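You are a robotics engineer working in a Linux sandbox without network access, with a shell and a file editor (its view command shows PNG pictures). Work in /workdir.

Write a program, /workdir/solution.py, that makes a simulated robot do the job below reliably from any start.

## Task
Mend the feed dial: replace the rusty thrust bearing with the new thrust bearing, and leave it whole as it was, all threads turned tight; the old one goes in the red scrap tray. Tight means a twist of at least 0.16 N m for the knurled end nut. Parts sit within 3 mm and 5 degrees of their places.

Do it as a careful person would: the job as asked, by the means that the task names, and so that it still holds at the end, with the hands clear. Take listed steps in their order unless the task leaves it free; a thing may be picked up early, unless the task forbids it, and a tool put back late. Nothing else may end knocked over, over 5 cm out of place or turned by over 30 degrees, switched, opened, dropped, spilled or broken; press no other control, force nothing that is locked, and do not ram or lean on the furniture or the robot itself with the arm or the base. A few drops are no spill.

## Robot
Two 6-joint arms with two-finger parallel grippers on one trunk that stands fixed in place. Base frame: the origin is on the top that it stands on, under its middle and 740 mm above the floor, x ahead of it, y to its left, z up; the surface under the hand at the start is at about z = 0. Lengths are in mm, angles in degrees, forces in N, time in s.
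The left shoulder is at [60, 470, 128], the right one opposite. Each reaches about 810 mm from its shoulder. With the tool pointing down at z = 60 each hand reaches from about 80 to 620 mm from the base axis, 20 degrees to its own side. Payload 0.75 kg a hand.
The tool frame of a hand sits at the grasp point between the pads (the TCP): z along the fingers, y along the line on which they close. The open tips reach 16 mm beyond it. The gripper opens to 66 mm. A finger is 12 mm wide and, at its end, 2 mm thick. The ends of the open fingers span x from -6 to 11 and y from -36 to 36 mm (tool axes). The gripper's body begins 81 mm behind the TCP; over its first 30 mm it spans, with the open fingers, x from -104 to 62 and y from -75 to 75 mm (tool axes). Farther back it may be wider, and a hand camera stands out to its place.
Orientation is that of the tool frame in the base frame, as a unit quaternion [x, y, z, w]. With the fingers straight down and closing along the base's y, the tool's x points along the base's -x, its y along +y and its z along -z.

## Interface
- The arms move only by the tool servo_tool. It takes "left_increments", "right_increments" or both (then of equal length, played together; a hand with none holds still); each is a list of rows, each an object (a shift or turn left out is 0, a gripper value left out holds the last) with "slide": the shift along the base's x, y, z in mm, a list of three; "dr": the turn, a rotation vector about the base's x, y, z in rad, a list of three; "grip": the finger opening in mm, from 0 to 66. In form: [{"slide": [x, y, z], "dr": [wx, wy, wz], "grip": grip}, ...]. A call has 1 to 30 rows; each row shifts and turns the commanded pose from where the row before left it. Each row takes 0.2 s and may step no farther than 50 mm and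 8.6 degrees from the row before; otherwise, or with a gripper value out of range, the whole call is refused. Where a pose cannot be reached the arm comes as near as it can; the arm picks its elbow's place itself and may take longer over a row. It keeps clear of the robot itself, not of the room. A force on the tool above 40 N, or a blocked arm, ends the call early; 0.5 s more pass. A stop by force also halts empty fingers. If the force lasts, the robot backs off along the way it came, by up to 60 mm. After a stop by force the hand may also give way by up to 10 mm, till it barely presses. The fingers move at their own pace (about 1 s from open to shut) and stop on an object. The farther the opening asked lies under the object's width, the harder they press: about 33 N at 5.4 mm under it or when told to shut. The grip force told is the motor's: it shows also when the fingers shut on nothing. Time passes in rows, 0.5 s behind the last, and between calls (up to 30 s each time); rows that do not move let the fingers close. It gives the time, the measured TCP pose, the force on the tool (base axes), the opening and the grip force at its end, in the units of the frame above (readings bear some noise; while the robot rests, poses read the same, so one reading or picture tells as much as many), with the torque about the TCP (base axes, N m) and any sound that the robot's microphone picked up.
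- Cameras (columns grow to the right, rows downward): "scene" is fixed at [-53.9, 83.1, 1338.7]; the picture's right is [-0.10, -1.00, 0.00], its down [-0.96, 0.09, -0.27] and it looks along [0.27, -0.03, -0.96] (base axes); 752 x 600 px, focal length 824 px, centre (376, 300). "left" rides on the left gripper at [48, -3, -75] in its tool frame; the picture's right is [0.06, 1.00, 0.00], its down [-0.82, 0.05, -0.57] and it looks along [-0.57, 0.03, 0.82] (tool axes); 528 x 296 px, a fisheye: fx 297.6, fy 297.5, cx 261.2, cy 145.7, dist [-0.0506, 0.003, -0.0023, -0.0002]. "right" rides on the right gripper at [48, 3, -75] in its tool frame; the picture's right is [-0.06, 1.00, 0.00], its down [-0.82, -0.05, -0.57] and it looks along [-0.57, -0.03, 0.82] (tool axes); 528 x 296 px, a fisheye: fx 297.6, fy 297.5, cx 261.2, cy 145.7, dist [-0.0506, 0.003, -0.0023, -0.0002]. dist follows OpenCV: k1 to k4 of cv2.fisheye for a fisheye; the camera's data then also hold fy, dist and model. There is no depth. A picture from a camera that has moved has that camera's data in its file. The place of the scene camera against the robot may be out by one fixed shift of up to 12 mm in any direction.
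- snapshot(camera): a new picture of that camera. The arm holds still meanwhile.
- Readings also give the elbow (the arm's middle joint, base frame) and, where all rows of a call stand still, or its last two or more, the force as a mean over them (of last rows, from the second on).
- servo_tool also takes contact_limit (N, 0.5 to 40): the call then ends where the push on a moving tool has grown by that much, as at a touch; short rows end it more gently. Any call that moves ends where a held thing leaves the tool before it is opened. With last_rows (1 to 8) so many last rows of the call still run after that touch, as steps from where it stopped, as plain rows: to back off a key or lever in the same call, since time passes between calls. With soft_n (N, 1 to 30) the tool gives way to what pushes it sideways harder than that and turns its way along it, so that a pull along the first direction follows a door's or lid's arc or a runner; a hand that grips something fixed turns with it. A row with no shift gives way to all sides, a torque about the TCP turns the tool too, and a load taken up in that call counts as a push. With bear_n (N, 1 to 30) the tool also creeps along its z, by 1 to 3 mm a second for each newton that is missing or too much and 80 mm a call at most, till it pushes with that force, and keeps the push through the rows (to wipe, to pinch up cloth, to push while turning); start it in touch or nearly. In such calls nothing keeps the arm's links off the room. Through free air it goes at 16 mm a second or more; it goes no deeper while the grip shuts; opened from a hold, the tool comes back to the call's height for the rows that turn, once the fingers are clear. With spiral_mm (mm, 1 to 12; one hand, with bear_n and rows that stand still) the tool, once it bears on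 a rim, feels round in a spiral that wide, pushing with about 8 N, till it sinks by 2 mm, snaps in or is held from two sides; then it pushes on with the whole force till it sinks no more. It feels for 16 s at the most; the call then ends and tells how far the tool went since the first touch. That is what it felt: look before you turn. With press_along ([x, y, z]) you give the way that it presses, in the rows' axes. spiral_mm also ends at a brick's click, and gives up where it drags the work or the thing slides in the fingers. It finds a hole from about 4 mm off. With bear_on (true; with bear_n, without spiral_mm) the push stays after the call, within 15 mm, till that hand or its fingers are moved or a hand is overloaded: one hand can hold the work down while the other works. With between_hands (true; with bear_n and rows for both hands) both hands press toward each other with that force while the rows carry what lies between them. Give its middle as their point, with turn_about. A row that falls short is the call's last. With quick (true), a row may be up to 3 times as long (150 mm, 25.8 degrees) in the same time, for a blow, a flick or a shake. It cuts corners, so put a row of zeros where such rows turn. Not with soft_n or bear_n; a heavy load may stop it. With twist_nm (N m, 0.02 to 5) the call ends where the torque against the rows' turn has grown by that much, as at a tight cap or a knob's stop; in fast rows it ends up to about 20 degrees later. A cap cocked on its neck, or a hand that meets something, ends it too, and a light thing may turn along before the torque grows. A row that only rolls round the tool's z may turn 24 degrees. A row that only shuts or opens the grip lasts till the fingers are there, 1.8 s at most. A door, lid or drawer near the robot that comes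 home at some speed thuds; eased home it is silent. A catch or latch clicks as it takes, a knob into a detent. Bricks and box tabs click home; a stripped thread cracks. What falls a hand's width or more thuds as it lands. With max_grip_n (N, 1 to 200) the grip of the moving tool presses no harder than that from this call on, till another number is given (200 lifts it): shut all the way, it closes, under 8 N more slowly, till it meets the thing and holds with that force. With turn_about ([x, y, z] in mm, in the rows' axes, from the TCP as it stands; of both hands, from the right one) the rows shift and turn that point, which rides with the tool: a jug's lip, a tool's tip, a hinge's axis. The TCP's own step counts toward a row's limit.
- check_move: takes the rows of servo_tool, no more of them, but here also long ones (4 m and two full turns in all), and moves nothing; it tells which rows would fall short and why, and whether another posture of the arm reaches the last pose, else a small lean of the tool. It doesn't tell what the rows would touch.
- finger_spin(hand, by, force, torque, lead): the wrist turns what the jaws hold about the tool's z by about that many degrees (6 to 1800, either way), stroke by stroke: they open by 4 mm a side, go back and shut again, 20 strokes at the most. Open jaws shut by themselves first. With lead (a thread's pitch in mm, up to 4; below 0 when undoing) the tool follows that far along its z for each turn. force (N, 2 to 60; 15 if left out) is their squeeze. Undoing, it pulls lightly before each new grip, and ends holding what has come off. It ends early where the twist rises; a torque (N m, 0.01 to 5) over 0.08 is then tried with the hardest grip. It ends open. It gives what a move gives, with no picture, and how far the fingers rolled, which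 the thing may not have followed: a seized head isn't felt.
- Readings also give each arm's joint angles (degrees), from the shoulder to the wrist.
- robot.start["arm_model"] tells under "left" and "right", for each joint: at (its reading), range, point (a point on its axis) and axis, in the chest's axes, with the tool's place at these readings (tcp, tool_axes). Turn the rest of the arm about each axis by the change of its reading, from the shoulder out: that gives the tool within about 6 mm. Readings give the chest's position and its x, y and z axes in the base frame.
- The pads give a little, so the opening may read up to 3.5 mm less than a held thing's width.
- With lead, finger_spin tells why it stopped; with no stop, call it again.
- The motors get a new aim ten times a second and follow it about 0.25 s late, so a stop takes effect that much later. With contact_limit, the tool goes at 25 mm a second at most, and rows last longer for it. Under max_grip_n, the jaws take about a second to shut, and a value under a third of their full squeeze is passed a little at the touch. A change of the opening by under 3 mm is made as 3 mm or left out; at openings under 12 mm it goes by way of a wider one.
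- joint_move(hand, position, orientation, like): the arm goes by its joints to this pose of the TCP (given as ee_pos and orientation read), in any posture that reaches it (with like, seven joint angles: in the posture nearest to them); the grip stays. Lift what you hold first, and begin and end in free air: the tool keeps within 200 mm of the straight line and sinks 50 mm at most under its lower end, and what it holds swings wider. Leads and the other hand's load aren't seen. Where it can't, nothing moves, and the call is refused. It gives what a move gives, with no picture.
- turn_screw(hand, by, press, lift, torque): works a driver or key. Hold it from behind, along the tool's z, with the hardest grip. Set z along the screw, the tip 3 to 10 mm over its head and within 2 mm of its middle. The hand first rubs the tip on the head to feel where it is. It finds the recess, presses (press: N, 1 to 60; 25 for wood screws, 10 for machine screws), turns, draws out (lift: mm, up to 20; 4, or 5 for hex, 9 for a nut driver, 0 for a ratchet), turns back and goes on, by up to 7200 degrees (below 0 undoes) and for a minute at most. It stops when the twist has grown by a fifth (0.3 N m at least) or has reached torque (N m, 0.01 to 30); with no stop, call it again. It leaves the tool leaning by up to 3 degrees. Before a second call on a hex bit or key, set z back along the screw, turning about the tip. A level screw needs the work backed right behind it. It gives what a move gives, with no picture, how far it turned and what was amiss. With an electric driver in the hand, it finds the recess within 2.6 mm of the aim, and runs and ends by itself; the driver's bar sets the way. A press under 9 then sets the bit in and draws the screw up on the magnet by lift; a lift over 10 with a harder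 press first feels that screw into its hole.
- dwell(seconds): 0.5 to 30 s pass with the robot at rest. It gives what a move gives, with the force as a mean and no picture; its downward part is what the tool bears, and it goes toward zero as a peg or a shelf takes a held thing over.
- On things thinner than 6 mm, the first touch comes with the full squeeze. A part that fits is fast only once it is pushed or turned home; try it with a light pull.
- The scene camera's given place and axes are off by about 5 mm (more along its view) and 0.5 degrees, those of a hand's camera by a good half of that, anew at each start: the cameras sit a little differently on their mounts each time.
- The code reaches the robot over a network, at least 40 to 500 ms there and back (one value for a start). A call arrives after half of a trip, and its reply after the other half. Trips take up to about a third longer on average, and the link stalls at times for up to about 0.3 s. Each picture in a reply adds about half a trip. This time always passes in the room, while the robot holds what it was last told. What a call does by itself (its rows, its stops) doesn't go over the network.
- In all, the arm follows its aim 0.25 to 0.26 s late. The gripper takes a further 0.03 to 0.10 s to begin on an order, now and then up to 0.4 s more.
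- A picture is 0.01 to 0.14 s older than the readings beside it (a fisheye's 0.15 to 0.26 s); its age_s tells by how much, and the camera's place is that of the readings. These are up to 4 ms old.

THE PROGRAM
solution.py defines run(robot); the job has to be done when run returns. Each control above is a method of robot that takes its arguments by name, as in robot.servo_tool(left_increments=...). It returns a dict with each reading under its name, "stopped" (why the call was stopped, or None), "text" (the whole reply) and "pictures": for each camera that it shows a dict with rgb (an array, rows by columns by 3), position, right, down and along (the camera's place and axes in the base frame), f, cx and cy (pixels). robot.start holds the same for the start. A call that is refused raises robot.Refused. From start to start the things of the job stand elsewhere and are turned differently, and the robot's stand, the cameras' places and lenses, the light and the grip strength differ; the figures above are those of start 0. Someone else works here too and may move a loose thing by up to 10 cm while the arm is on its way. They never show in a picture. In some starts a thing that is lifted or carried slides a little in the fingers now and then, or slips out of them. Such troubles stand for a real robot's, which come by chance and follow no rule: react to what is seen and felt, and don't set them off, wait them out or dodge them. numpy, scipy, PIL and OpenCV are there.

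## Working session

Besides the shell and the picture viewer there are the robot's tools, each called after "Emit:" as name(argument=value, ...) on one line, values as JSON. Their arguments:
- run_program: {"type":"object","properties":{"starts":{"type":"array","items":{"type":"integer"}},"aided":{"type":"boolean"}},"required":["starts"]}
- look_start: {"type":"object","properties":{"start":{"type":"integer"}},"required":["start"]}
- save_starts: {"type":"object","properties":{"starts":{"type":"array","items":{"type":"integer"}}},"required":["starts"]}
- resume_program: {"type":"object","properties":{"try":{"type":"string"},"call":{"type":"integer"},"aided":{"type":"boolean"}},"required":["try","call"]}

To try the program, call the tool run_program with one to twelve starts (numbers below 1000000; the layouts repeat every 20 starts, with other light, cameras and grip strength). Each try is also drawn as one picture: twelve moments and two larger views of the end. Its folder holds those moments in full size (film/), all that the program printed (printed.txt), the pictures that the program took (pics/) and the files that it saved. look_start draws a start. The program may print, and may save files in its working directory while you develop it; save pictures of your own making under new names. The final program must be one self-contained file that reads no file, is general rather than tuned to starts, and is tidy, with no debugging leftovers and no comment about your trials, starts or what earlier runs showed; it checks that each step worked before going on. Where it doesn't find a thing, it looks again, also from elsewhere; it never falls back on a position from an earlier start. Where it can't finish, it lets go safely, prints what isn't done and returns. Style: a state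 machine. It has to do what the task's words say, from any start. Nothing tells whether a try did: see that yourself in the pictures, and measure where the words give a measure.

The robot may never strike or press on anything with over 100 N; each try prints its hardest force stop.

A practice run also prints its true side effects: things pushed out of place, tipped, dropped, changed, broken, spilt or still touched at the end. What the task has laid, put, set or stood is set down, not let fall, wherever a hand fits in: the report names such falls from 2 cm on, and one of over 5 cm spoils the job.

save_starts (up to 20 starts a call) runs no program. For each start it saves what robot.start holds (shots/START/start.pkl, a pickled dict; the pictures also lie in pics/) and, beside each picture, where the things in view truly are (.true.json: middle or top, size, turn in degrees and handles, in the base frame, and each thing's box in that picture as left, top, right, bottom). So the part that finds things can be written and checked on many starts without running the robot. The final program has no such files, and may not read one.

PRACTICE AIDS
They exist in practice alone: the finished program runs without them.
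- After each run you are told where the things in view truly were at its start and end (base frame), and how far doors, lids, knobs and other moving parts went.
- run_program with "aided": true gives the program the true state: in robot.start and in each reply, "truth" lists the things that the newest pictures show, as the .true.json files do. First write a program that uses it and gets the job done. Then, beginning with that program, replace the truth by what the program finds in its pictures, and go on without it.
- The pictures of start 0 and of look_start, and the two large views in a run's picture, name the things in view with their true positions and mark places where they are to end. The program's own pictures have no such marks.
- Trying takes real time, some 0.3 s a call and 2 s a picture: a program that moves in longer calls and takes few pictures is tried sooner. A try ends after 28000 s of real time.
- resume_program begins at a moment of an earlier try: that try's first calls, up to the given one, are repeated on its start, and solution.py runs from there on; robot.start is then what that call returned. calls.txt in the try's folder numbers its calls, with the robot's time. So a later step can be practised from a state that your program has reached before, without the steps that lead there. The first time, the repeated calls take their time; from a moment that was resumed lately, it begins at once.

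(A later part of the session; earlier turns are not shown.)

```bash
cd /workdir && cat src/75_bench.py
```

```text
# ---------------------------------------------------------------------------
# The bench: finding the things on it, and choosing where the hands go
# ---------------------------------------------------------------------------
FIXED = spread(0.02, 0.01)


class Lead(namedtuple("Lead", "doubt pose")):
    """A place worth a close look for a lost part."""

    WEAK = 150


class Bench:
    def __init__(self, robot):
        self.robot, self.belief, self.table = robot, Belief(), Table()
        self.arms = [Arm(robot, side, self.belief) for side in ("left", "right")]
        self.old = Part("rusty bearing", BEARING, Finish.RUST, 70, (2.5, 9.5))
        self.new = Part("new bearing", BEARING, Finish.STEEL, 70, (2.5, 9.5))
        self.drum = Part("drum", DRUM, Finish.STEEL, 82, (2.5, 14), keeps_yaw=True)
        self.ring = Part("lock ring", RING, Finish.BLACK, 104, (2.5, 9.5), keeps_yaw=True)
        self.crank = Part("crank", CRANK, Finish.STEEL, 116, (2.5, 11), keeps_yaw=True,
                          pitches=(90, -90), handle=((0, -50, 42), 14))
        self.nut = Part("end nut", NUT, Finish.BRASS, 135, (0.8, 13), pitches=(90, 180))
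        self.parts = [self.old, self.new, self.drum, self.ring, self.crank, self.nut]
        self.new.where = Where.LOST
        self.tray, self.dial_found = None, False

    def at(self, *places):
        return [part for part in self.parts if part.where in places]

    @property
    def stack(self):
        return self.at(Where.SPINDLE)

    @property
    def lost(self):
        return self.at(Where.LOST)

    def pose_of(self, part):
        return self.belief.dial @ part.on_dial if part.where is Where.SPINDLE else part.on_table

    def missing(self, part, where):
        part.on_table, part.where = self.pose_of(part), Where.LOST
        return Setback(f"the {part.name} is not seen {where}")

    # -- looking ------------------------------------------------------------
    def overviews(self, places=()):
        """Pictures from one place after another: of some given places first, then of the whole table."""
        for place in places:
            arm = self.use(max(self.arms, key=lambda arm: arm.chain.slack(hand_pose(place, 0)) + 200 * arm.calibrated))
            yield arm.look_from(self.view(arm, place, 10, 70, 290))
        for arm in self.arms:
            arm.rest()
        yield self.belief.scene_picture(self.robot.snapshot(camera="scene")["pictures"]["scene"])
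        for arm in sorted(self.arms, key=lambda arm: -arm.outward * self.belief.dial[1, 3]):
            if self.dial_found:
                self.use(arm)
            for x, y, yaw in ((150, 190, 35), (170, 330, 10), (300, 300, 100), (150, 120, 0)):
                yield arm.look_from(hand_pose((x, y * arm.outward, 320), -yaw * arm.outward))
            arm.rest()

    def use(self, arm):
        """Clear the way for an arm, and make sure that its errors are known."""
        for other in self.arms:
            if other is not arm:
                other.rest()
        if not arm.calibrated:
            self.calibrate(arm)
        return arm

    def distrust(self, arm):
        """Have an arm's errors measured anew before its next use."""
        self.belief.loosen(arm.side)
        arm.calibrated = False

    def view(self, arm, middle, turn, back=70, height=Arm.CRUISE + 5):
        """A hand pose from which a place on the table is in view, some degrees off the arm's heading."""
        yaw = arm.chain.heading(middle) + turn
        place = arm.drawn_in(hand_pose(carry(upright((*middle[:2], 0), yaw), (-back, 0, height)), yaw))[:3, 3]
        facing = np.degrees(np.arctan2(middle[1] - place[1], middle[0] - place[0]))
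        return arm.drawn_in(hand_pose(place, facing + np.clip(wrap(yaw - facing), -20, 20)))

    def dial_views(self, arm):
        """Pictures in which the dial is made out, from one place after another."""
        for turn, back in ((10, 85), (-55, 75), (80, 65), (-20, 110), (45, 110), (10, 50)):
            picture = arm.look_from(self.view(arm, self.belief.dial[:3, 3], turn, back))
            if self.sight_dial(picture, [part for part in self.stack[:-1] if part.round]):
                yield picture

    def calibrate(self, arm):
        """Learn an arm's errors from three views of the dial; with an empty hand, also measure the stack."""
        poses = {part: [] for part in self.stack if not arm.load and (part is self.stack[-1] or not part.round)}
        views = 0
        for views, picture in enumerate(islice(self.dial_views(arm), 3), 1):
            for part in poses:
                if self.sight_on_dial(picture, part, 2.0 * (part is self.stack[-1]), sweep=180):
                    poses[part].append(part.on_dial)
        if views < 3:
            raise Setback(f"the {arm.side} camera does not make out the dial")
        arm.calibrated = True
        for part, seen in poses.items():
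            if seen:
                part.on_dial = min(seen, key=lambda pose: sum(unlike(pose, other) for other in seen))
            elif part is self.stack[-1]:
                raise self.missing(part, "on the spindle")

    def dial_shape(self, parts):
        return sum((part.shape.at(part.on_dial) for part in parts), BASE)

    def screens(self, parts):
        return [(part.shape, self.pose_of(part)) for part in parts]

    def sight_dial(self, picture, parts=()):
        """Learn from the dial's base, and from some parts on it, in a hand's picture."""
        belief, shape = self.belief, self.dial_shape(parts)
        screens = self.screens(part for part in self.stack if part not in parts)
        sight, doubt = belief.sight(picture, shape, belief.dial, FIXED, screens, on_dial=True), belief.doubt
        if sight.share < 0.7:
            belief.loosen(picture.side)
            wide = belief.sight(picture, shape, belief.dial, FIXED, screens, on_dial=True)
            if wide.share > max(sight.share + 0.08, 0.6) and wide.count >= 110:
                sight = wide
            else:
                belief.doubt = doubt
        if not convincing(sight) or sight.count < 40:
            return False
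        belief.learn(sight)
        self.table.add(picture)
        return True

    def sight_part(self, picture, part, guess, shifts, sweep, screens=(), on_dial=False, tilt=0.25):
        """The best sight of a part near a guess, over a sweep of yaws; None if there is no good one."""
        no_yaw = part.round and lean_of(guess) < 45
        doubt = spread(shifts, (tilt, tilt, 0.01 if no_yaw else 5))
        guesses = [nudged(guess, np.r_[0, 0, 0, np.radians(turn) * EZ])
                   for turn in ((0,) if no_yaw else range(-sweep, sweep + 1, 10))]
        sight = max((self.belief.sight(picture, part.shape, each, doubt, screens, on_dial) for each in guesses),
                    key=merit)
        return sight if convincing(sight) and (sight.share > 0.5 or not on_dial) else None

    def sight_on_dial(self, picture, part, rise=0.0, sweep=20):
        """Measure the yaw of a part on the spindle, and its height if that may be off by `rise`."""
        dial = self.belief.dial
        screens = [(BASE, dial)] + self.screens(other for other in self.stack if other is not part)
        sight = self.sight_part(picture, part, dial @ part.on_dial, (0.4, 0.4, rise + 0.2), sweep, screens, True)
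        if not sight and rise and part.on_dial[2, 3] > part.seat[2, 3] + 3:  # it may hang askew
            sight = self.sight_part(picture, part, dial @ part.on_dial, (2, 2, 3), sweep, screens, True, tilt=8)
        if sight and part is self.nut and is_yellow(part.face(picture, sight.pose)).sum() < 8:
            sight = None
        if sight:
            self.belief.learn(sight)
            seen = inverse(dial) @ sight.pose
            part.on_dial = upright((seen if rise else part.on_dial)[2, 3] * EZ, yaw_of(seen))
            if part.seated and part is not self.nut:
                part.on_dial[2, 3] = part.seat[2, 3]
        return sight is not None

    def sight_lying(self, picture, part, guess, off, sweep, screens=()):
        """A sight of a part on a level floor; a disc that is propped on something is told as if it lay flat."""
        sight = self.sight_part(picture, part, guess, (off, off, 0.2), sweep, screens)
        share = sight.share if sight else 0.0
        if share < 0.6 and part.round and part.left_at is not None and lean_of(guess) < 45:
            guesses = [nudged(guess, np.r_[6 * EZ, 0.25 * axis]) for axis in circle(6)]
            sights = [self.sight_part(picture, part, each, (off + 2, off + 2, 2), 0, screens, tilt=6)
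                      for each in guesses]
            propped = max(filter(None, sights), key=merit, default=None)
            if propped and propped.share > max(share + 0.15, 0.6):
                shift = carry(propped.pose, part.height / 2 * EZ) - guess[:3, 3]
                return propped._replace(pose=shifted(guess, shift * (1, 1, 0)))
        return sight

    def sight_on_table(self, picture, part, off):
        sight = self.sight_lying(picture, part, part.on_table, off, 10)
        if sight:
            self.belief.learn(sight)
            part.lay(sight.pose, part.floor)
        return sight is not None

    def sight_tray(self, picture):
        sight = self.belief.sight(picture, TRAY, self.tray, spread((8, 8, 0.2), (0.2, 0.2, 4)))
        seen = sight.share > 0.6 and sight.count > 40
        self.tray = upright((*sight.pose[:2, 3], 0), yaw_of(sight.pose)) if seen else None
        return seen

    def read_scale(self, arm):
        """The drum's scale as it stands against the dial's base, unrolled from close by on up to three sides."""
        drum, scale = self.drum, []
        views = [self.belief.dial @ drum.seat @ grasp @ frame((50, 0, 8)) for grasp in drum.grasps()]
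        costs = self.awkwardness(arm, views, 66)
        chosen = best_apart(np.where(costs < 20, -costs, -np.inf), circle(len(views)), 3, 1.3)
        for view in sorted((views[index] for index in chosen), key=arm.winding):
            picture = arm.look_from(view)
            self.sight_dial(picture, self.stack)
            dial = self.belief.dial
            sight = self.sight_part(picture, drum, dial @ drum.seat, (1, 1, 0.5), 0, [(BASE, dial)], True)
            if sight:
                self.belief.learn(sight)
                scale.append(drum.unrolled(picture, sight.pose))
        return scale

    # -- finding ------------------------------------------------------------
    def find_dial(self, picture):
        shape = self.dial_shape(part for part in self.stack if part.round)
        doubt = spread((4, 4, 0.01), (0.01, 0.01, 8))
        guesses = likely_poses(picture, shape, Table.MIDDLE, 330, range(-90, 90, 12))
        best = max((self.belief.sight(picture, shape, guess, doubt) for guess in guesses), key=lambda s: s.share)
        if best.share < 0.62:
            return False
        self.belief["dial"][:] = (*best.pose[:2, 3], np.radians(yaw_of(best.pose)))
        self.belief.learn(self.belief.sight(picture, shape, self.belief.dial, FIXED, on_dial=True))
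        self.table.add(picture)
        self.dial_found = True
        return True

    def find_on_spindle(self, arm, part):
        """Look whether a lost part that belongs on top of the stack is there; if lost far off, not at once."""
        top = max((below.seat[2, 3] + below.height for below in self.stack), default=FLANGE)
        if abs(part.seat[2, 3] - top) > 1 or apart(part.on_table, self.belief.dial) > 110 and not part.false_leads:
            return
        for picture in islice(self.dial_views(self.use(arm)), 3):
            for level in (top, top + THREAD_LENGTH if part is self.nut else SHOULDER):
                part.on_dial = upright(level * EZ, yaw_of(part.seat))
                if self.sight_on_dial(picture, part, 2.0, sweep=180):
                    part.where, part.pitch = Where.SPINDLE, 0
                    return

    def in_tray(self, pose, margin=-12):
        return self.tray is not None and np.all(abs((inverse(self.tray) @ pose)[:2, 3]) < TRAY_SIDES / 2 + margin)

    def floor_at(self, pose):
        on_plate = np.all(abs((inverse(self.belief.dial) @ pose)[:2, 3]) < PLATE_SIDES / 2)
        return PLATE_TOP if on_plate else TRAY_FLOOR * self.in_tray(pose)

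    def occupied(self, picture):
        """The cells that the dial and the parts on the table cover in a picture."""
        table, dial, eye = self.table, self.belief.dial, picture.pose[:3, 3]
        plate = shifted(dial, (dial[:3, 3] - eye) * PLATE_TOP / eye[2])
        ground = np.pad(table.places.reshape(-1, 2), ((0, 0), (0, 1)))
        cells = [table.inside(pose, PLATE_SIDES / 2 + 8) for pose in (dial, plate)]
        for shape, pose in [(BASE, dial)] + self.screens(self.at(Where.SPINDLE, Where.TABLE)):
            into = inverse(pose)
            cells.append(shape.hides(carry(into, ground), carry(into, eye), 5).reshape(table.free.shape))
        return np.any(cells, axis=0)

    def plausible(self, part, pose):
        """Whether a part may be at a place: no other thing's, and bare before the part fell."""
        taken = [self.belief.dial] + [other.on_table for other in self.at(Where.TABLE, Where.TRAY) if other is not part]
        was_bare = self.table.free[self.table.within(pose[:3, 3], part.radius)].any() or self.floor_at(pose)
        return min(apart(pose, other) for other in taken) > 20 and (was_bare or part.left_at is None)

    def candidates(self, picture, part):
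        """Places anywhere on the table where a part seems to stand, with bare ground round it."""
        table = self.table
        bare, shown = table.bare(picture)
        bare |= self.occupied(picture)
        yaws = (yaw_of(part.on_table),) if part.round else range(0, 360, 10)
        for guess in likely_poses(picture, part.shape, Table.MIDDLE, 380, yaws, 40):
            around = shown & table.within(guess[:3, 3], part.span + 30) & ~table.within(guess[:3, 3], part.span + 8)
            clear = self.in_tray(guess) or (bare & around).sum() >= 0.4 * max(around.sum(), 10)
            if clear and self.plausible(part, guess):
                yield guess

    def sight_at_rest(self, picture, part, guess, off, sweep):
        screens = [(BASE + Shape(solids=[(0, 0, 22, FLANGE, SPINDLE_TOP)]), self.belief.dial)]
        sight = self.sight_lying(picture, part, shifted(guess, self.floor_at(guess) * EZ), off, sweep,
                                 screens + self.screens(self.stack))
        return sight if sight and sight.share > 0.42 and part.has_its_finish(picture, sight.pose) else None

    def presume(self, part, pose):
        """Take a part to lie at a pose, till a close look bears that out."""
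        part.lay(pose, self.floor_at(pose))
        part.where = Where.TRAY if part is self.old and self.in_tray(pose) else Where.TABLE
        part.identified = False

    def red_spots(self, picture, height, among=True):
        """Poses off the tray at which a picture shows something small and red, like the crank's handle."""
        colours, shown = picture.top_view(self.table.places, height)
        poses = [upright((*place, 0)) for place in self.table.spots(is_red(colours) & shown & among, 100, 70)]
        return [pose for pose in poses if not self.in_tray(pose, 20)]

    def leads(self, picture, part):
        """Where a picture suggests that a part is: things of its shape or, if it may have toppled, of its size."""
        guesses = islice(self.candidates(picture, part), 10)
        sights = [self.sight_at_rest(picture, part, guess, 3, 0) for guess in guesses]
        leads = [(400 * (1 - sight.share) + surprise(sight), sight.pose) for sight in sights if sight]
        if part.left_at is not None:
            known = self.occupied(picture)
            strays = [((50 if part.round else Lead.WEAK) + apart(pose, part.left_at), pose)
                      for pose in self.table.specks(picture, known, 3 * part.span + 15)]
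            if not part.round:
                strays += [(50 + apart(pose, part.left_at) / 4, pose) for pose in self.red_spots(picture, 10, ~known)]
            leads += [(doubt, pose) for doubt, pose in strays if self.plausible(part, pose)]
        return [Lead(doubt + Lead.WEAK * sum(apart(pose, vain) < 25 for vain in part.false_leads), pose)
                for doubt, pose in leads]

    def round_its_handle(self, picture, part, rest):
        """Poses of a part, turned every way, with its red handle where a picture shows one near by."""
        handle = carry(rest, part.handle[0])
        return [spot @ upright(0, yaw) @ shifted(rest, -handle * (1, 1, 0))
                for spot in self.red_spots(picture, handle[2]) if apart(spot, part.on_table) < 2 * part.span
                for yaw in range(0, 360, 10)]

    def find_close(self, picture, part):
        """Make out from close by which way up a part lies."""
        place = upright((*part.on_table[:2, 3], 0), yaw_of(part.on_table))
        rests = [part.rest(pitch) for pitch in part.possible_pitches]
        by_handle = [guess for rest in rests if not part.round for guess in self.round_its_handle(picture, part, rest)]
        for guesses, off, sweep in ((by_handle, 5, 0), ([place @ rest for rest in rests], 10, 180)):
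            sights = [self.sight_at_rest(picture, part, guess, off, sweep) for guess in guesses]
            sights = [sight for sight in sights if sight and self.plausible(part, sight.pose)]
            if sights:
                pose = max(sights, key=lambda sight: merit(sight, 0.5)).pose
                self.presume(part, part.by_its_scale(picture, pose) if part is self.drum else pose)
                return True
        return False

    def close_views(self, part):
        """Pictures of a part on the table, from up to four sides; of the drum, from lower down."""
        middle, dial = np.r_[part.on_table[:2, 3], part.floor], self.dial_shape(self.stack).at(self.belief.dial)
        slant = pitched(-20 * (part is self.drum))
        views = [hand_pose(middle, yaw) @ slant @ frame((0.6 * away, 0, -away))
                 for away in (85, 130, Arm.CRUISE) for yaw in range(0, 360, 20)]
        places = np.array([view[:3, 3] for view in views])
        costs = {}
        for arm in self.arms:
            hidden = np.array([dial.hides(middle[None], (view @ arm.mount)[:3, 3], 8)[0] for view in views])
            cost = self.awkwardness(arm, views, 66) + 0.1 * places[:, 2] + 30 * hidden + 5 * (not arm.calibrated)
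            costs[arm] = np.where(cost < 100, cost, np.inf)
        arm = self.use(min(self.arms, key=lambda arm: np.sort(costs[arm])[4]))
        for index in best_apart(-costs[arm], unit((places - middle)[:, :2]), 4, 0.6):
            yield arm.look_from(views[index])

    # -- planning -----------------------------------------------------------
    def relief(self, target=None):
        """The heights on the table, leaving out what stands at the target itself."""
        table, dial = self.table, self.belief.dial
        standing = [(dial, BASE), (np.eye(4), table.POST)]
        standing += [(self.pose_of(part), part.shape) for part in self.at(Where.SPINDLE, Where.TABLE)]
        things = [(table.inside(dial, PLATE_SIDES / 2 + 2), 18)]
        if self.tray is not None:
            whole = table.inside(self.tray, TRAY_SIDES / 2 + 4)
            things += [(whole, TRAY_FLOOR), (whole & ~table.inside(self.tray, TRAY_SIDES / 2 - 8), TRAY_RIM)]
        for pose, shape in standing:
            counts = target is None or apart(pose, target) > 10
            things += [(cells, height * counts) for cells, height in table.columns(shape, pose)]
        return table.relief(things)

    def awkwardness(self, arm, poses, width, target=None):
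        """A cost for each of some hand poses; infinite where the arm does not reach it."""
        crowding = self.table.crowding(self.relief(target))
        return np.array([crowding(arm.underside(pose, width)) + abs(arm.winding(pose)) / 90 + 0.3 * lean_of(pose)
                         + max(0.0, 20 - arm.chain.slack(arm.wrist_for(pose))) / 3
                         if arm.reaches(pose) else np.inf for pose in poses])

    def ways_to_take(self, arm, part, pose, pitch):
        """The grasps of a part on the table, and their costs: more if they have failed or do not help it to stand."""
        grasps = part.grasps(TILTS, pitch)
        costs = self.awkwardness(arm, [pose @ grasp for grasp in grasps], part.opening, pose)
        for failed in arm.failed_grasps:
            costs += [1.6 * max(0.0, 25 - unlike(pose @ grasp, failed)) for grasp in grasps]
        return grasps, costs + [0.4 * abs(part.attitude(inverse(grasp))[1]) + 8 * (lean_of(grasp) > 5)
                                for grasp in grasps]

    def parking_places(self, part, arm, taker):
        """Bare places where one arm can put a part down and the taker can fetch it."""
        places = self.table.places
        room = self.table.clearance(self.relief() > 0)
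        from_dial = norm(places - self.belief.dial[:2, 3], axis=2)
        reach = {each: norm(places - each.chain.shoulder[:2], axis=2) for each in self.arms}
        shared = np.maximum(*reach.values()) < 590
        usable = (room > part.span + 18) & (from_dial > 120 + part.span) & (reach[arm] > 300) & (places[..., 0] > 90)
        usable &= np.maximum(reach[arm], reach[taker]) < 570
        cost = from_dial + 0.5 * np.maximum(reach[arm], reach[taker]) - 3 * np.minimum(room, part.span + 50)
        cost += 150 * (shared & (arm is taker))
        places = places.reshape(-1, 2)
        return places[best_apart(np.where(usable, -cost, -np.inf).ravel(), places, 5, 30)]
```

```bash
cd /workdir && cat src/80_job.py
```

```text
# ---------------------------------------------------------------------------
# The job, as a state machine
# ---------------------------------------------------------------------------
class State(Enum):
    SURVEY = auto()
    CHOOSE = auto()
    SEARCH = auto()
    UNSCREW = auto()
    NOTE_SCALE = auto()
    PULL_OFF = auto()
    IDENTIFY = auto()
    PICK_UP = auto()
    PARK = auto()
    SCRAP = auto()
    PUT_ON = auto()
    ALIGN = auto()
    TIGHTEN = auto()
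    INSPECT = auto()
    FINISH = auto()
    RECOVER = auto()
    GIVE_UP = auto()
    DONE = auto()


class Job:
    """Each state is the method of its name, which returns the next state or raises a Setback."""

    STROKE = 300.0
    TWIST = 0.22

    def __init__(self, robot):
        self.bench = Bench(robot)
        self.worker = self.arm = self.part = None
        self.scale = []  # the drum's, as it stood at first
        self.tight = False
        self.inspected = self.aligned = True
        self.visits = Counter()

    def run(self, state=State.SURVEY):
        while state is not State.DONE:
            try:
                state = self.enter(state)
            except (Setback, self.bench.robot.Refused) as trouble:
                print(f"{state.name}: {trouble}")
                state = {State.GIVE_UP: State.DONE, State.RECOVER: State.CHOOSE}.get(state, State.RECOVER)

    def enter(self, state):
        self.visits[state, self.part] += 1
        if self.visits[state, self.part] > (80 if state is State.CHOOSE else 15):
            return State.GIVE_UP
        return getattr(self, state.name.lower())()

    # -- deciding -----------------------------------------------------------
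    def survey(self):
        """Find the dial, and choose the arm that works on it."""
        bench = self.bench
        if not any(bench.find_dial(picture) for picture in bench.overviews()):
            raise Setback("the dial is not to be seen")
        top = bench.belief.dial @ bench.nut.seat @ bench.nut.grasp(0)
        self.worker = self.arm = bench.use(max(bench.arms, key=lambda arm: arm.chain.slack(top)))
        bench.crank.seat = bench.crank.on_dial.copy()
        return State.SEARCH

    def search(self):
        """Look for whatever is missing from one place after another, till there is a good lead to it."""
        bench = self.bench
        for part in bench.lost:
            bench.find_on_spindle(self.worker, part)
        if not bench.lost and bench.tray is not None:
            return State.CHOOSE
        best = dict.fromkeys(bench.lost, Lead(np.inf, None))
        for picture in bench.overviews([part.left_at[:3, 3] for part in best if part.left_at is not None]):
            bench.table.add(picture)
            bench.tray = next((tray for tray in (find_tray(picture), bench.tray) if tray is not None), None)
            for part in best:
                best[part] = min([best[part], *bench.leads(picture, part)], key=lambda lead: lead.doubt)
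            if bench.tray is not None and all(lead.doubt < Lead.WEAK for lead in best.values()):
                break
        for part, lead in best.items():
            if lead.pose is not None:
                bench.presume(part, lead.pose)
        unseen = [part.name for part in bench.lost] + ["tray"] * (bench.tray is None)
        if unseen:
            raise Setback("not found: " + ", ".join(unseen))
        return State.CHOOSE

    def choose(self):
        """The next step follows from where the parts are."""
        bench = self.bench
        if self.worker is None:
            return State.SURVEY
        if bench.tray is None or bench.lost:
            return State.SEARCH
        if self.arm.load:
            self.part = self.arm.load
            upright_enough = not self.part.pitch and lean_of(self.part.in_hand) < (25 if self.part is bench.old else 5)
            well_held = upright_enough and self.arm.mishaps < 2
            if not (well_held and self.part is self.due() and self.arm is self.taker(self.part)):
                return State.PARK
            return State.SCRAP if self.part is bench.old else State.PUT_ON
        for self.part in bench.at(Where.TABLE, Where.TRAY):
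            if not self.part.identified:
                return State.IDENTIFY
        self.part = bench.stack[-1] if bench.stack else None
        if self.part is bench.drum and not self.scale and self.visits[State.NOTE_SCALE, self.part] < 3:
            return State.NOTE_SCALE
        if not self.inspected and (self.amiss() or self.tight):
            return State.INSPECT
        if self.amiss():
            return State.UNSCREW if self.part is bench.nut else State.PULL_OFF
        if self.part is bench.drum and not self.aligned and self.visits[State.ALIGN, self.part] < 6:
            return State.ALIGN
        if self.due():
            self.part = self.due()
            return State.PICK_UP
        return State.FINISH if self.tight else State.TIGHTEN

    def amiss(self):
        """Whether the stack holds the rusty bearing, or a part that is worth putting on anew."""
        bench = self.bench
        return any(part is bench.old or not part.seated and self.visits[State.PULL_OFF, part] < 4
                   for part in bench.stack if part is not bench.nut)

    def due(self):
        """The part that is next to go to its final place, unless more has to come off first."""
        bench = self.bench
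        if self.amiss():
            return None
        if bench.old.where is not Where.TRAY:
            return bench.old
        return next((part for part in bench.parts[1:] if part not in bench.stack), None)

    def taker(self, part):
        """The arm that can bring a part to its final place."""
        bench = self.bench
        if part is not bench.old or bench.tray is None:
            return self.worker
        pose = bench.tray @ part.grasp(0)
        return max(bench.arms, key=lambda arm: min(arm.chain.slack(pose), 15 + (arm is self.worker)))

    def cheapest(self, options, costs):
        if not np.isfinite(costs).any():
            raise Setback(f"no way to handle the {self.part.name} is within reach")
        return options[int(np.argmin(costs))]

    def placing(self, places, yaws, attitude=frame(), pitch=0):
        """The pose for the load, among some places and yaws, that is the easiest to bring it to."""
        bench, arm, part = self.bench, self.arm, self.part
        poses = [upright(place, yaw) @ attitude for place in places for yaw in yaws]
        costs = bench.awkwardness(arm, [pose @ inverse(part.in_hand) for pose in poses], part.opening, poses[0])
        costs += np.arange(len(poses)) // len(yaws)
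        if pitch:  # it will have to be taken up and turned further
            best = np.argsort(costs)[:24]
            poses = [poses[index] for index in best]
            costs = costs[best] + [min(bench.ways_to_take(arm, part, *part.at_rest(pose, 0))[1]) for pose in poses]
        return self.cheapest(poses, costs)

    # -- on the spindle -----------------------------------------------------
    def approach(self):
        """Bring the worker's open fingers round the top part of the stack."""
        bench, part = self.bench, self.part
        arm = self.arm = bench.use(self.worker)
        pose, grasps = bench.pose_of(part), part.grasps()
        grasp = self.cheapest(grasps, bench.awkwardness(arm, [pose @ each for each in grasps], part.opening, pose))
        arm.grip(part.opening)
        arm.travel(bench.view(arm, pose[:3, 3], arm.winding(pose @ grasp)))
        picture = arm.look()
        if not bench.sight_dial(picture):
            bench.calibrate(arm)
        elif not bench.sight_on_dial(picture, part, 1.5 * (part is bench.nut)):
            raise bench.missing(part, "on the spindle")
        goal = bench.pose_of(part) @ grasp
        above = shifted(goal, EZ * max(25, SPINDLE_TOP + 22 - goal[2, 3]))
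        arm.travel(above)
        if part is bench.nut:
            arm.grip(2 * part.radius + 10)
            arm.fix_aim()
        arm.settle(above, 1.2)
        if not arm.creep(goal, 15):
            raise Setback(f"the fingers do not get round the {part.name}")
        if part is not bench.nut:
            arm.settle(goal)

    def take_nut(self, winding):
        """Let go of the nut, wind the wrist back, measure the nut's height and grip it anew."""
        bench, arm, nut = self.bench, self.arm, self.bench.nut
        arm.grip(2 * nut.radius + 9)
        if apart(arm.pose, bench.belief.dial) > 8:
            raise Setback("the hand has slipped off the nut")
        arm.rise((bench.pose_of(nut) @ nut.grasp(0))[2, 3] + 9)
        arm.roll(arm.winding(arm.pose) - winding, 24)
        bench.sight_on_dial(arm.look(), nut, 0.8)
        nut.on_dial = frame(nut.on_dial[:3, 3])
        arm.settle(bench.pose_of(nut) @ nut.grasp(arm.yaw - yaw_of(bench.belief.dial)), 0.9)
        arm.grip(0)
        if not nut.fills(arm.width):
            raise bench.missing(nut, "between the fingers")

    def turn_nut(self, degrees, step, twist):
        """Turn the nut, near the thread's end with a light push the way it goes; False where it resists."""
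        arm, nut = self.arm, self.bench.nut
        before, yaw, rise = arm.pose, arm.winding(arm.pose), nut.on_dial[2, 3] - nut.seat[2, 3]
        push = dict(bear_n=3, press_along=[0, 0, -int(np.sign(degrees))]) if rise > THREAD_LENGTH - 2.5 else {}
        whole = arm.roll(degrees, step, twist_nm=twist, **push)
        if push and whole and degrees > 0:
            arm.strain = -arm.PRELOAD * EZ
        rise += PITCH * (arm.winding(arm.pose) - yaw) / 360
        nut.on_dial = shifted(nut.seat, EZ * np.clip(rise, 0, THREAD_LENGTH))
        return whole and nut.fills(arm.width) and apart(arm.pose, before) < 4

    def unscrew(self):
        """Turn the nut back under a light pull till it rises with the hand."""
        self.approach()
        bench, arm, nut = self.bench, self.arm, self.bench.nut
        jammed = self.tight = False
        for _ in range(16):
            self.take_nut(-self.STROKE / 2 + 25 * jammed)
            in_hand, height = inverse(arm.pose) @ bench.pose_of(nut), arm.pose[2, 3]
            if jammed:
                self.turn_nut(25, 8, self.TWIST)
            for share in (0.1, 0.45, 0.45):
                turned = self.turn_nut(-share * self.STROKE, 14, 1.0 if nut.seated else self.TWIST)
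                if arm.pose[2, 3] > height + 5 and arm.push > -13 and nut.fills(arm.width) and not nut.seated:
                    arm.seize(nut, arm.pose @ in_hand)
                    return self.lift_off()
                jammed = not turned and not nut.seated
                if not turned:
                    break
        raise Setback("the nut does not come off")

    def tighten(self):
        """Run the nut down; it is tight once it has twice withstood the twist, the second time slowly."""
        self.approach()
        arm, nut = self.arm, self.bench.nut
        stops = 0
        for _ in range(16):
            self.take_nut(self.STROKE / 2)
            if stops and not nut.seated:
                print("The nut binds above its seat.")
                self.withdraw()
                return State.UNSCREW
            self.turn_nut(*((60, 3) if stops else (self.STROKE, 10)), self.TWIST)
            stops = stops + 1 if "torque" in arm.stop else 0
            if stops == 2:
                self.tight, self.inspected = True, False
                self.withdraw()
                return State.CHOOSE
        raise Setback("the nut does not get tight")

    def withdraw(self):
        """Open the fingers a little and draw them up clear of the stack."""
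        arm, part = self.arm, self.part
        if part.fills(arm.width):
            arm.grip(arm.width + 10)
        if not arm.rise(max(SPINDLE_TOP, part.on_dial[2, 3] + part.height) + 23):
            raise Setback("the hand is caught on the dial")

    def lift_off(self):
        """Draw the load up the spindle till it is clear of it; if it sticks, put it back."""
        arm, part, start = self.arm, self.part, self.arm.pose
        if not arm.rise(start[2, 3] + SPINDLE_TOP + 8 - arm.foot, 12):
            arm.creep(start, 8, play=0.5)
            arm.release(Where.SPINDLE)
            raise Setback(f"the {part.name} sticks on the spindle")
        return State.CHOOSE

    def note_scale(self):
        """Note how the drum's scale stands before the drum comes off."""
        self.arm = self.bench.use(self.worker)
        self.scale = self.bench.read_scale(self.arm)
        if not self.scale:
            raise Setback("the drum's scale is not made out")
        return State.CHOOSE

    def align(self):
        """Turn the drum on the spindle till its scale stands as it did."""
        bench, drum = self.bench, self.part
        arm = self.arm = bench.use(self.worker)
        turn, agreement = turn_between(self.scale, bench.read_scale(arm))
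        if agreement < 0.3:
            raise Setback("the drum's scale is not made out")
        self.aligned = abs(turn) <= 2
        if not self.aligned:
            self.approach()
            arm.grip(0)
            if not drum.fills(arm.width):
                raise bench.missing(drum, "between the fingers")
            pose = bench.pose_of(drum)
            arm.move(pose @ upright(0, -np.clip(turn, -70, 70)) @ inverse(pose) @ arm.pose)
            self.withdraw()
        return State.CHOOSE

    def pull_off(self):
        self.aligned &= self.part is not self.bench.drum
        self.approach()
        self.arm.seize(self.part, self.bench.pose_of(self.part))
        return self.lift_off()

    def put_on(self):
        """Thread the load on the spindle, and let it go on its seat."""
        bench, arm, part = self.bench, self.bench.use(self.arm), self.part
        seat = bench.belief.dial @ part.seat
        yaws = [yaw_of(seat)] if part.keeps_yaw else range(0, 360, 15)
        yaw = yaw_of(self.placing([(*seat[:2, 3], SPINDLE_TOP + 4)], yaws))

        def hand_at(foot):
            return upright(bench.belief.dial[:3, 3] + foot * EZ, yaw) @ inverse(part.in_hand)

        seen = 0
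        for side in (50, -50):
            hand = hand_at(SPINDLE_TOP)
            arm.travel(arm.over(shifted(hand, side * hand[:3, 1])))
            seen += bench.sight_dial(arm.look(), bench.stack)
        if not seen:
            bench.calibrate(arm)
        if lean_of(part.in_hand) > 5:
            return State.CHOOSE
        arm.travel(hand_at(SPINDLE_TOP + 14))
        arm.settle(hand_at(SPINDLE_TOP + 10), 1.0)
        bench.sight_dial(arm.look(), bench.stack)
        arm.settle(hand_at(SPINDLE_TOP + 5), 0.4)
        level, leeway = (seat[2, 3] + THREAD_LENGTH, 3) if part is bench.nut else (seat[2, 3], 7)
        for foot, stride, play in ((SHOULDER + 4, 4, 0), (SHOULDER - 6, 4, 0.3), (0, 10, 0.6)):
            foot = max(foot, level - 0.5)
            while arm.foot > foot + 1 and not arm.creep(hand_at(foot), stride, play) and arm.foot > level + leeway:
                if not arm.feel_for_hole():
                    bench.distrust(arm)
                    raise Setback(f"the {part.name} does not go down the spindle")
            if apart(arm.pose @ part.in_hand, bench.belief.dial) > 6:
                bench.distrust(arm)
                raise Setback(f"the {part.name} has missed the spindle")
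            if arm.foot < level + leeway:
                break
        part.on_dial = upright(level * EZ, yaw_of(inverse(bench.belief.dial) @ arm.release(Where.LOST)))
        self.inspected = False
        self.withdraw()
        if not bench.sight_on_dial(arm.look(), part, 2.0):
            raise bench.missing(part, "on its seat")
        part.where = Where.SPINDLE
        return State.CHOOSE

    # -- on the table -------------------------------------------------------
    def identify(self):
        """Look from close by at a part that has been found or turned, till two views agree on how it lies."""
        bench, part = self.bench, self.part
        lead, seen = part.on_table, []
        for picture in bench.close_views(part):
            if bench.find_close(picture, part):
                if any(unlike(pose, part.on_table) < 18 for pose in seen):
                    part.identified, part.false_leads = True, []
                    return State.CHOOSE
                seen.append(part.on_table)
        part.false_leads.append(lead)
        raise bench.missing(part, "from close by")

    def pick_up(self):
        bench, part = self.bench, self.part
        taker = self.taker(part)
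        options, costs = [], []
        for arm in bench.arms:
            grasps, cost = bench.ways_to_take(arm, part, part.on_table, part.pitch)
            if part.keeps_yaw and arm is taker and not part.pitch:
                seat = bench.belief.dial @ part.seat
                cost += np.minimum(bench.awkwardness(arm, [seat @ grasp for grasp in grasps], part.opening, seat), 50)
            options += [(arm, grasp) for grasp in grasps]
            costs += list(cost + 15 * (arm is not taker))
        arm, grasp = self.cheapest(options, costs)
        self.arm = bench.use(arm)
        arm.failed_grasps.append(part.on_table @ grasp)  # till it has worked
        arm.grip(part.opening)
        arm.travel(part.on_table @ grasp @ frame(-50 * EZ))
        for back, off in ((22, 6), (0, 2), (0, 1)):
            if not bench.sight_on_table(arm.look(), part, off):
                raise bench.missing(part, "where it was")
            goal = part.on_table @ grasp @ frame(-back * EZ)
            if arm.creep(goal, 15):
                arm.settle(goal, 1.0)
            elif arm.pose[2, 3] < goal[2, 3] + 4:  # the tips are on the table
                arm.rise(arm.pose[2, 3] + 2.5)
                break
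            else:
                raise Setback(f"the fingers do not get round the {part.name}")
        arm.seize(part, part.on_table)
        arm.failed_grasps.pop()
        bench.table.free |= bench.table.within(part.on_table[:3, 3], part.span + 8)
        arm.move(arm.drawn_in(shifted(arm.pose, 30 * EZ), 8), step=10)
        return State.CHOOSE

    def set_down(self, pose, floor, where):
        """Lower the load to a pose, let it go and rise."""
        bench, arm, part = self.bench, self.arm, self.part
        plain = not part.pitch and lean_of(part.in_hand) < 25
        above = shifted(pose @ inverse(part.in_hand), 25 * EZ)
        arm.move(above, step=10)
        arm.settle(above, 2)
        arm.creep(pose @ inverse(part.in_hand), 8, play=2)
        if arm.foot > pose[2, 3] + (5 if plain else 15):
            bench.table.free &= ~bench.table.within(pose[:3, 3], 40)
            raise Setback(f"something is in the way under the {part.name}")
        part.lay(arm.release(where), floor)
        part.identified = plain
        arm.move(arm.drawn_in(shifted(arm.pose, 45 * EZ), 8), step=10)

    def park(self):
        """Put the load down on the table, as near to standing as the grasp allows."""
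        bench, arm, part = self.bench, self.arm, self.part
        places = [(*place, 0) for place in bench.parking_places(part, arm, self.taker(part))]
        if not places:
            raise Setback(f"there is no room for the {part.name}")
        pose = self.placing(places, range(0, 360, 20), *part.attitude(part.in_hand))
        arm.travel(shifted(pose @ inverse(part.in_hand), 60 * EZ))
        arm.look()
        self.set_down(pose, 0.0, Where.TABLE)
        if part.identified and not bench.sight_on_table(arm.look(), part, 3):
            raise bench.missing(part, "where it was put")
        return State.CHOOSE

    def scrap(self):
        bench, arm, part = self.bench, self.arm, self.part
        pose = self.placing([(*bench.tray[:2, 3], TRAY_FLOOR)], range(0, 360, 15))
        arm.travel(shifted(pose @ inverse(part.in_hand), 60 * EZ))
        if not bench.sight_tray(arm.look()):
            raise Setback("the tray is not where it was")
        self.set_down(upright((*bench.tray[:2, 3], TRAY_FLOOR), yaw_of(pose)), TRAY_FLOOR, Where.TRAY)
        picture = arm.look()
        if not bench.sight_on_table(picture, part, 3):
            raise bench.missing(part, "where it was put")
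        ground = colours_round(picture, part.on_table, part.radius + 9)
        if is_red(ground).sum() <= len(ground) / 2:
            bench.tray = None
            raise bench.missing(part, "in the tray")
        return State.CHOOSE

    # -- ending -------------------------------------------------------------
    def inspect(self):
        """Measure from three sides how the stack sits."""
        bench = self.bench
        self.worker.calibrated = False
        bench.use(self.worker)
        self.inspected = True
        self.tight &= bench.nut in bench.stack and bench.nut.seated
        return State.CHOOSE

    def finish(self):
        for arm in self.bench.arms:
            arm.rest()
        print("The feed dial has its new bearing, the nut is tight, and the old bearing is in the tray.")
        if not self.aligned:
            print("Not done: the drum's scale is not known to stand as it did.")
        return State.DONE

    def recover(self):
        """Open empty fingers and rise clear of everything before the next try."""
        self.inspected = False
        for arm in self.bench.arms:
            arm.mishaps += 1
            for attempt in range(4):
                if arm.pose[2, 3] > SPINDLE_TOP + 35:
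                    break
                if arm.load and attempt == 2:
                    arm.release(Where.LOST)
                if not arm.load:
                    arm.grip(arm.width + 10)
                if not arm.rise(SPINDLE_TOP + 40, 12):
                    off = (arm.pose[:3, 3] - self.bench.belief.dial[:3, 3]) * (1, 1, 0)
                    free = -off if norm(off) < 30 else 15 * unit(off)
                    arm.move(shifted(arm.pose, free - arm.strain - 2 * EZ), step=5)
        return State.CHOOSE

    def give_up(self):
        """Say what is left to do, put down what is held, and draw the hands back."""
        bench = self.bench
        undone = [f"the {part.name} is not on the spindle" for part in bench.parts[1:] if part not in bench.stack]
        undone += ["the rusty bearing is not in the tray"] * (bench.old.where is not Where.TRAY)
        print("Not done: " + "; ".join(undone + ["the nut is not known to be tight"] * (not self.tight)))
        self.recover()
        for self.arm in bench.arms:
            arm, self.part = self.arm, self.arm.load
            if arm.load:
                with suppress(Setback):
                    self.park()
            if arm.load:
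                arm.creep(shifted(arm.pose, -arm.foot * EZ), 10, play=2)
                arm.release(Where.LOST)
            arm.rest()
        return State.DONE


def run(robot):
    Job(robot).run()
```

```bash
cd /workdir && cat dev/t66.py && cat dev/t65.py && cat src/70_table.py && cat src/55_belief.py
```

```text
"""offline: find_close"""
import sys,re,ast; sys.path.insert(0,'/workdir/dev')
from harness import *
from multiprocessing import Pool
cv2.setNumThreads(1)
def one(c):
    run,call=c; job=load(run,call-1); b=job.bench; d=data(run,call); a=relook(job,d); a.width=66; a.load=None; pic=a.look(); t=time.process_time()
    p=job.part; r=b.find_close(pic,p)
    tru=[l for l in open(f'/workdir/runs/{run}/trace.txt') if l.startswith(f'#{call} ') and 'close' in l][0]
    return f"{c} {p.name} {r} pitch {p.pitch} {yaw_of(p.on_table):.0f} mid {carry(p.on_table,p.height/2*EZ if p.round else (0,-6,27)).round()} {time.process_time()-t:.0f}s | was {tru.split(p.name)[1].strip()}"
if __name__=='__main__':
    C=[('050_start300',c) for c in (639,642,645,648,906,909)]+[('050_start303',c) for c in (244,247,250,253,359,362)]+[('045_start311',c) for c in (329,332,335,338,407,480,534)]
    for l in Pool(2).imap(one,C): print(l)
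"""offline: true against false leads in all search pictures"""
import sys,re,ast; sys.path.insert(0,'/workdir/dev')
from harness import *
from multiprocessing import Pool
cv2.setNumThreads(1)
def cases():
    for d in sorted(glob.glob('/workdir/runs/04[0-2]_*')):
        run=d.split('/')[-1]; first=True; n=0
        for l in open(d+'/trace.txt'):
            if 'slipped' in l or 'where it was' in l: n=0
            if '==== SEARCH' in l: n+=1
            m=re.match(r'#(\d+)\s+leads ([a-z ]+?) \[.*\] (\(\[.*\))$',l)
            if m and n==1 and int(m[1])>30: yield run,int(m[1]),m[2],ast.literal_eval(m[3])
def one(c):
    run,call,name,truth=c
    job=load(run,call-1); b=job.bench; d=data(run,call)
    if d['side']=='scene': pic=b.belief.scene_picture(d); cal=True
    else: a=relook(job,d); a.width=66; a.load=None; pic=a.look(); cal=a.calibrated
    if not cal: return None
    part=[p for p in b.parts if p.name==name][0]
    L=b.leads(pic,part); t=frame(truth[0]); r=35 if part.round else 65
    return c,d['side'],min([l.doubt for l in L if apart(l.pose,t)<r],default=np.inf),sorted((round(l.doubt),l.pose[:2,3].round().tolist()) for l in L if apart(l.pose,t)>=r)
if __name__=='__main__':
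    R_=[r for r in Pool(4).map(one,list(cases()),1) if r]
    for c,s,t,f in R_:
        if f and f[0][0]<t or not np.isfinite(t): print(c[0],c[1],c[2],c[3],s,'true %.0f'%t,f[:3])
    print(len(R_),'with true',sum(np.isfinite(r[2]) for r in R_),'false',sum(len(r[3]) for r in R_),'false first',sum(bool(r[3]) and r[3][0][0]<r[2] for r in R_))


# ---------------------------------------------------------------------------
# The table: where it is bare, how high things stand on it, and the tray
# ---------------------------------------------------------------------------
class Table:
    MIDDLE = np.array([320.0, 0.0])
    CELL = 4.0
    POST = Shape(solids=[(0, 0, 45, 0, 60), (0, 0, 32, 0, 600)])

    def __init__(self):
        self.places = self.MIDDLE + square_grid(440, self.CELL)
        self.free = np.zeros(self.places.shape[:2], bool)

    def within(self, middle, radius):
        return norm(self.places - middle[:2], axis=2) <= radius

    def inside(self, pose, half_sides):
        return np.all(abs((self.places - pose[:2, 3]) @ pose[:2, :2]) <= half_sides, axis=2)

    def bare(self, picture):
        """The cells in which a picture shows the table's green, and all that it shows."""
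        colours, shown = picture.top_view(self.places, 0.0)
        redness = tint(colours)[..., 0]
        green = shown & (redness < -0.06) & (colours.sum(2) > 120)
        if green.sum() < 100:
            return np.zeros_like(shown), shown
        usual = np.median(colours[green & (redness < np.percentile(redness[green], 10) + 0.07)], axis=0)
        like = (norm(tint(colours) - tint(usual), axis=2) < 0.08) & (colours.sum(2) > 0.35 * usual.sum())
        return shown & like, shown

    def add(self, picture):
        bare = self.bare(picture)[0].astype(np.uint8)
        self.free |= cv2.morphologyEx(cv2.medianBlur(bare, 3), cv2.MORPH_OPEN, np.ones((3, 3))) > 0

    def spots(self, cells, least_area, largest):
        """The middles of the patches among some cells that are neither too small nor too long."""
        _, _, sizes, middles = cv2.connectedComponentsWithStats(cells.astype(np.uint8))
        fitting = (sizes[:, 4] * self.CELL ** 2 > least_area) & (sizes[:, 2:4].max(1) * self.CELL < largest)
        return self.places[0, 0] + self.CELL * middles[fitting]

    def specks(self, picture, known, largest):
        """Poses of the small things that a picture shows with bare table, tray or known cells all round."""
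        red, eye = is_red(picture.top_view(self.places, 0.0)[0]), picture.pose[:3, 3]
        tray = cv2.dilate(cv2.erode(red.astype(np.uint8), np.ones((5, 5))), np.ones((7, 7))) > 0
        places = self.spots(~(known | self.bare(picture)[0] | red | tray), 200, largest)
        return [upright((*(place + (eye[:2] - place) * 10 / eye[2]), 0)) for place in places]

    def clearance(self, blocked):
        return self.CELL * cv2.distanceTransform((~blocked).astype(np.uint8), cv2.DIST_L2, 5)

    def relief(self, things):
        """Heights from (cells, height) of known things; all else may rise steeply from its rim."""
        known, heights = self.free.copy(), np.zeros(self.free.shape, np.float32)
        for cells, height in things:
            known |= cells
            heights = np.maximum(heights, cells * np.float32(height))
        return np.maximum(heights, np.minimum(2.75 * self.clearance(known), 270))

    def columns(self, shape, pose):
        """The cells under each solid of a shape, with its height there."""
        lying = abs(pose[2, 2]) < 0.7
        return [(self.within(end, radius + 2), end[2] + radius * lying) for x, y, radius, foot, top in shape.solids
                for end in carry(pose, [(x, y, foot), (x, y, top)])]

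    def crowding(self, heights):
        """A measure of how near some points come to the things on the table."""
        layers = []
        for margin, weight in ((4, 10.0), (12, 1.0), (24, 0.1)):
            size = 2 * int(margin / self.CELL) + 1
            kernel = cv2.getStructuringElement(cv2.MORPH_ELLIPSE, (size, size))
            layers.append((cv2.dilate(heights + np.float32(margin) * (heights > 0), kernel), weight))

        def measure(points):
            columns, rows = np.clip(np.rint((points[:, :2] - self.places[0, 0]) / self.CELL),
                                    0, len(heights) - 1).astype(int).T
            return sum(weight * np.sum(np.maximum(points[:, 2], 0) < layer[rows, columns]) for layer, weight in layers)
        return measure


def find_tray(picture):
    """The pose of a red rectangle of the tray's size, or None."""
    cell = 2.0
    places = Table.MIDDLE + square_grid(440, cell)
    colours, shown = picture.top_view(places, 0.7 * TRAY_RIM)
    red = cv2.morphologyEx((is_red(colours) & shown).astype(np.uint8), cv2.MORPH_OPEN, np.ones((3, 3)))
    for contour in cv2.findContours(red, cv2.RETR_EXTERNAL, cv2.CHAIN_APPROX_SIMPLE)[0]:
        middle, sides, yaw = cv2.minAreaRect(contour)
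        if np.all(abs(cell * np.sort(sides)[::-1] - TRAY_SIDES) < 18):
            return upright((*(places[0, 0] + cell * np.array(middle)), 0), yaw + 90 * (sides[0] < sides[1]))
    return None


Sight = namedtuple("Sight", "pose share count picture slopes doubt weight information")


def merit(sight, chance=0.3):
    """How many edge points agree with the picture, beyond the share that may do so by chance."""
    return (sight.share - chance) * sight.count


def surprise(sight):
    """The squared number of deviations by which the thing is seen off the guess."""
    return sight.weight @ sight.doubt @ sight.weight


def convincing(sight):
    """Whether enough of the outline is seen; the longer it is, the less of it agrees by chance."""
    return sight.count > 20 and sight.share > min(0.5, 0.28 + 1.7 / np.sqrt(sight.count))


class Belief:
    """One Kalman filter for where the hands, the scene camera and the dial truly are.

    An arm's state: six joint offsets, the give of each joint under weight, a shift of
    its foot, and a small twist of the fingers against the wrist.
    """

    SPANS = {"left": slice(0, 21), "right": slice(21, 42), "scene": slice(42, 48), "dial": slice(48, 51)}

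    def __init__(self):
        arm = np.r_[np.radians([1, 1.2, 1.5, 3, 3, 3, 0, 0.15, 0.2, 0.5, 0.5, 0]), 5, 5, 4,
                    0.5, 0.4, 0.5, np.radians([0.25, 0.25, 0.25])]
        drift = np.r_[np.radians([0.02, 0.02, 0.02, 0.05, 0.05, 0.05]), np.zeros(6), 0.2, 0.2, 0.2, np.zeros(6)]
        self.state = np.zeros(51)
        self.doubt = np.diag(np.r_[arm, arm, 8, 8, 10, np.radians([0.5, 0.5, 0.5]), 20, 20, np.radians(10)] ** 2)
        self.first_doubt = self.doubt.copy()
        self.drift = np.diag(np.r_[drift, drift, np.zeros(9)] ** 2)

    def __getitem__(self, name):
        return self.state[self.SPANS[name]]

    def placed(self, name, slopes):
        """Slopes against one span of the state, as slopes against all of it."""
        full = np.zeros((6, len(self.state)))
        full[:, self.SPANS[name]] = slopes
        return full

    @property
    def dial(self):
        x, y, yaw = self["dial"]
        return upright((x, y, 0), np.degrees(yaw))

    def sight(self, picture, shape, guess, own, screens=(), on_dial=False):
        """Fit a shape near a guess; `own` is the doubt of the thing's pose itself."""
        carried = lever(guess[:3, 3] - picture.pose[:3, 3])
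        slopes = -carried @ picture.slopes + on_dial * self.placed("dial", np.eye(6)[:, [0, 1, 5]])
        depth = np.r_[guess[:3, 3] - picture.pose[:3, 3], 0, 0, 0] * 0.3 / shape.extent  # from blurred edges
        noise = carried @ spread(0.3, 0.12) @ carried.T + np.outer(depth, depth)
        doubt = slopes @ self.doubt @ slopes.T + own + noise
        fit = seek_shape(picture, shape, guess, doubt, screens)
        weight = np.linalg.solve(doubt, gap(fit.pose, guess))
        return Sight(nudged(guess, own @ weight), fit.share, fit.count, picture, slopes, doubt, weight, fit.information)

    def learn(self, sight):
        """Take in what a sight tells, and correct its picture's pose."""
        cross = self.doubt @ sight.slopes.T
        change = cross @ sight.weight
        noise = np.linalg.inv(0.5 * sight.information + 1e-6 * np.eye(6))
        self.state = self.state + change
        self.doubt = self.doubt - cross @ np.linalg.solve(sight.doubt + noise, cross.T) + self.drift
        sight.picture.pose = nudged(sight.picture.pose, sight.picture.slopes @ change)

    def loosen(self, side):
        """Be less sure of an arm."""
        span = self.SPANS[side]
        self.doubt = self.doubt.copy()
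        self.doubt[span, span] += 0.08 * self.first_doubt[span, span]

    def scene_picture(self, data):
        picture = Picture(data)
        picture.pose, picture.slopes = nudged(picture.told, self["scene"]), self.placed("scene", np.eye(6))
        return picture
```

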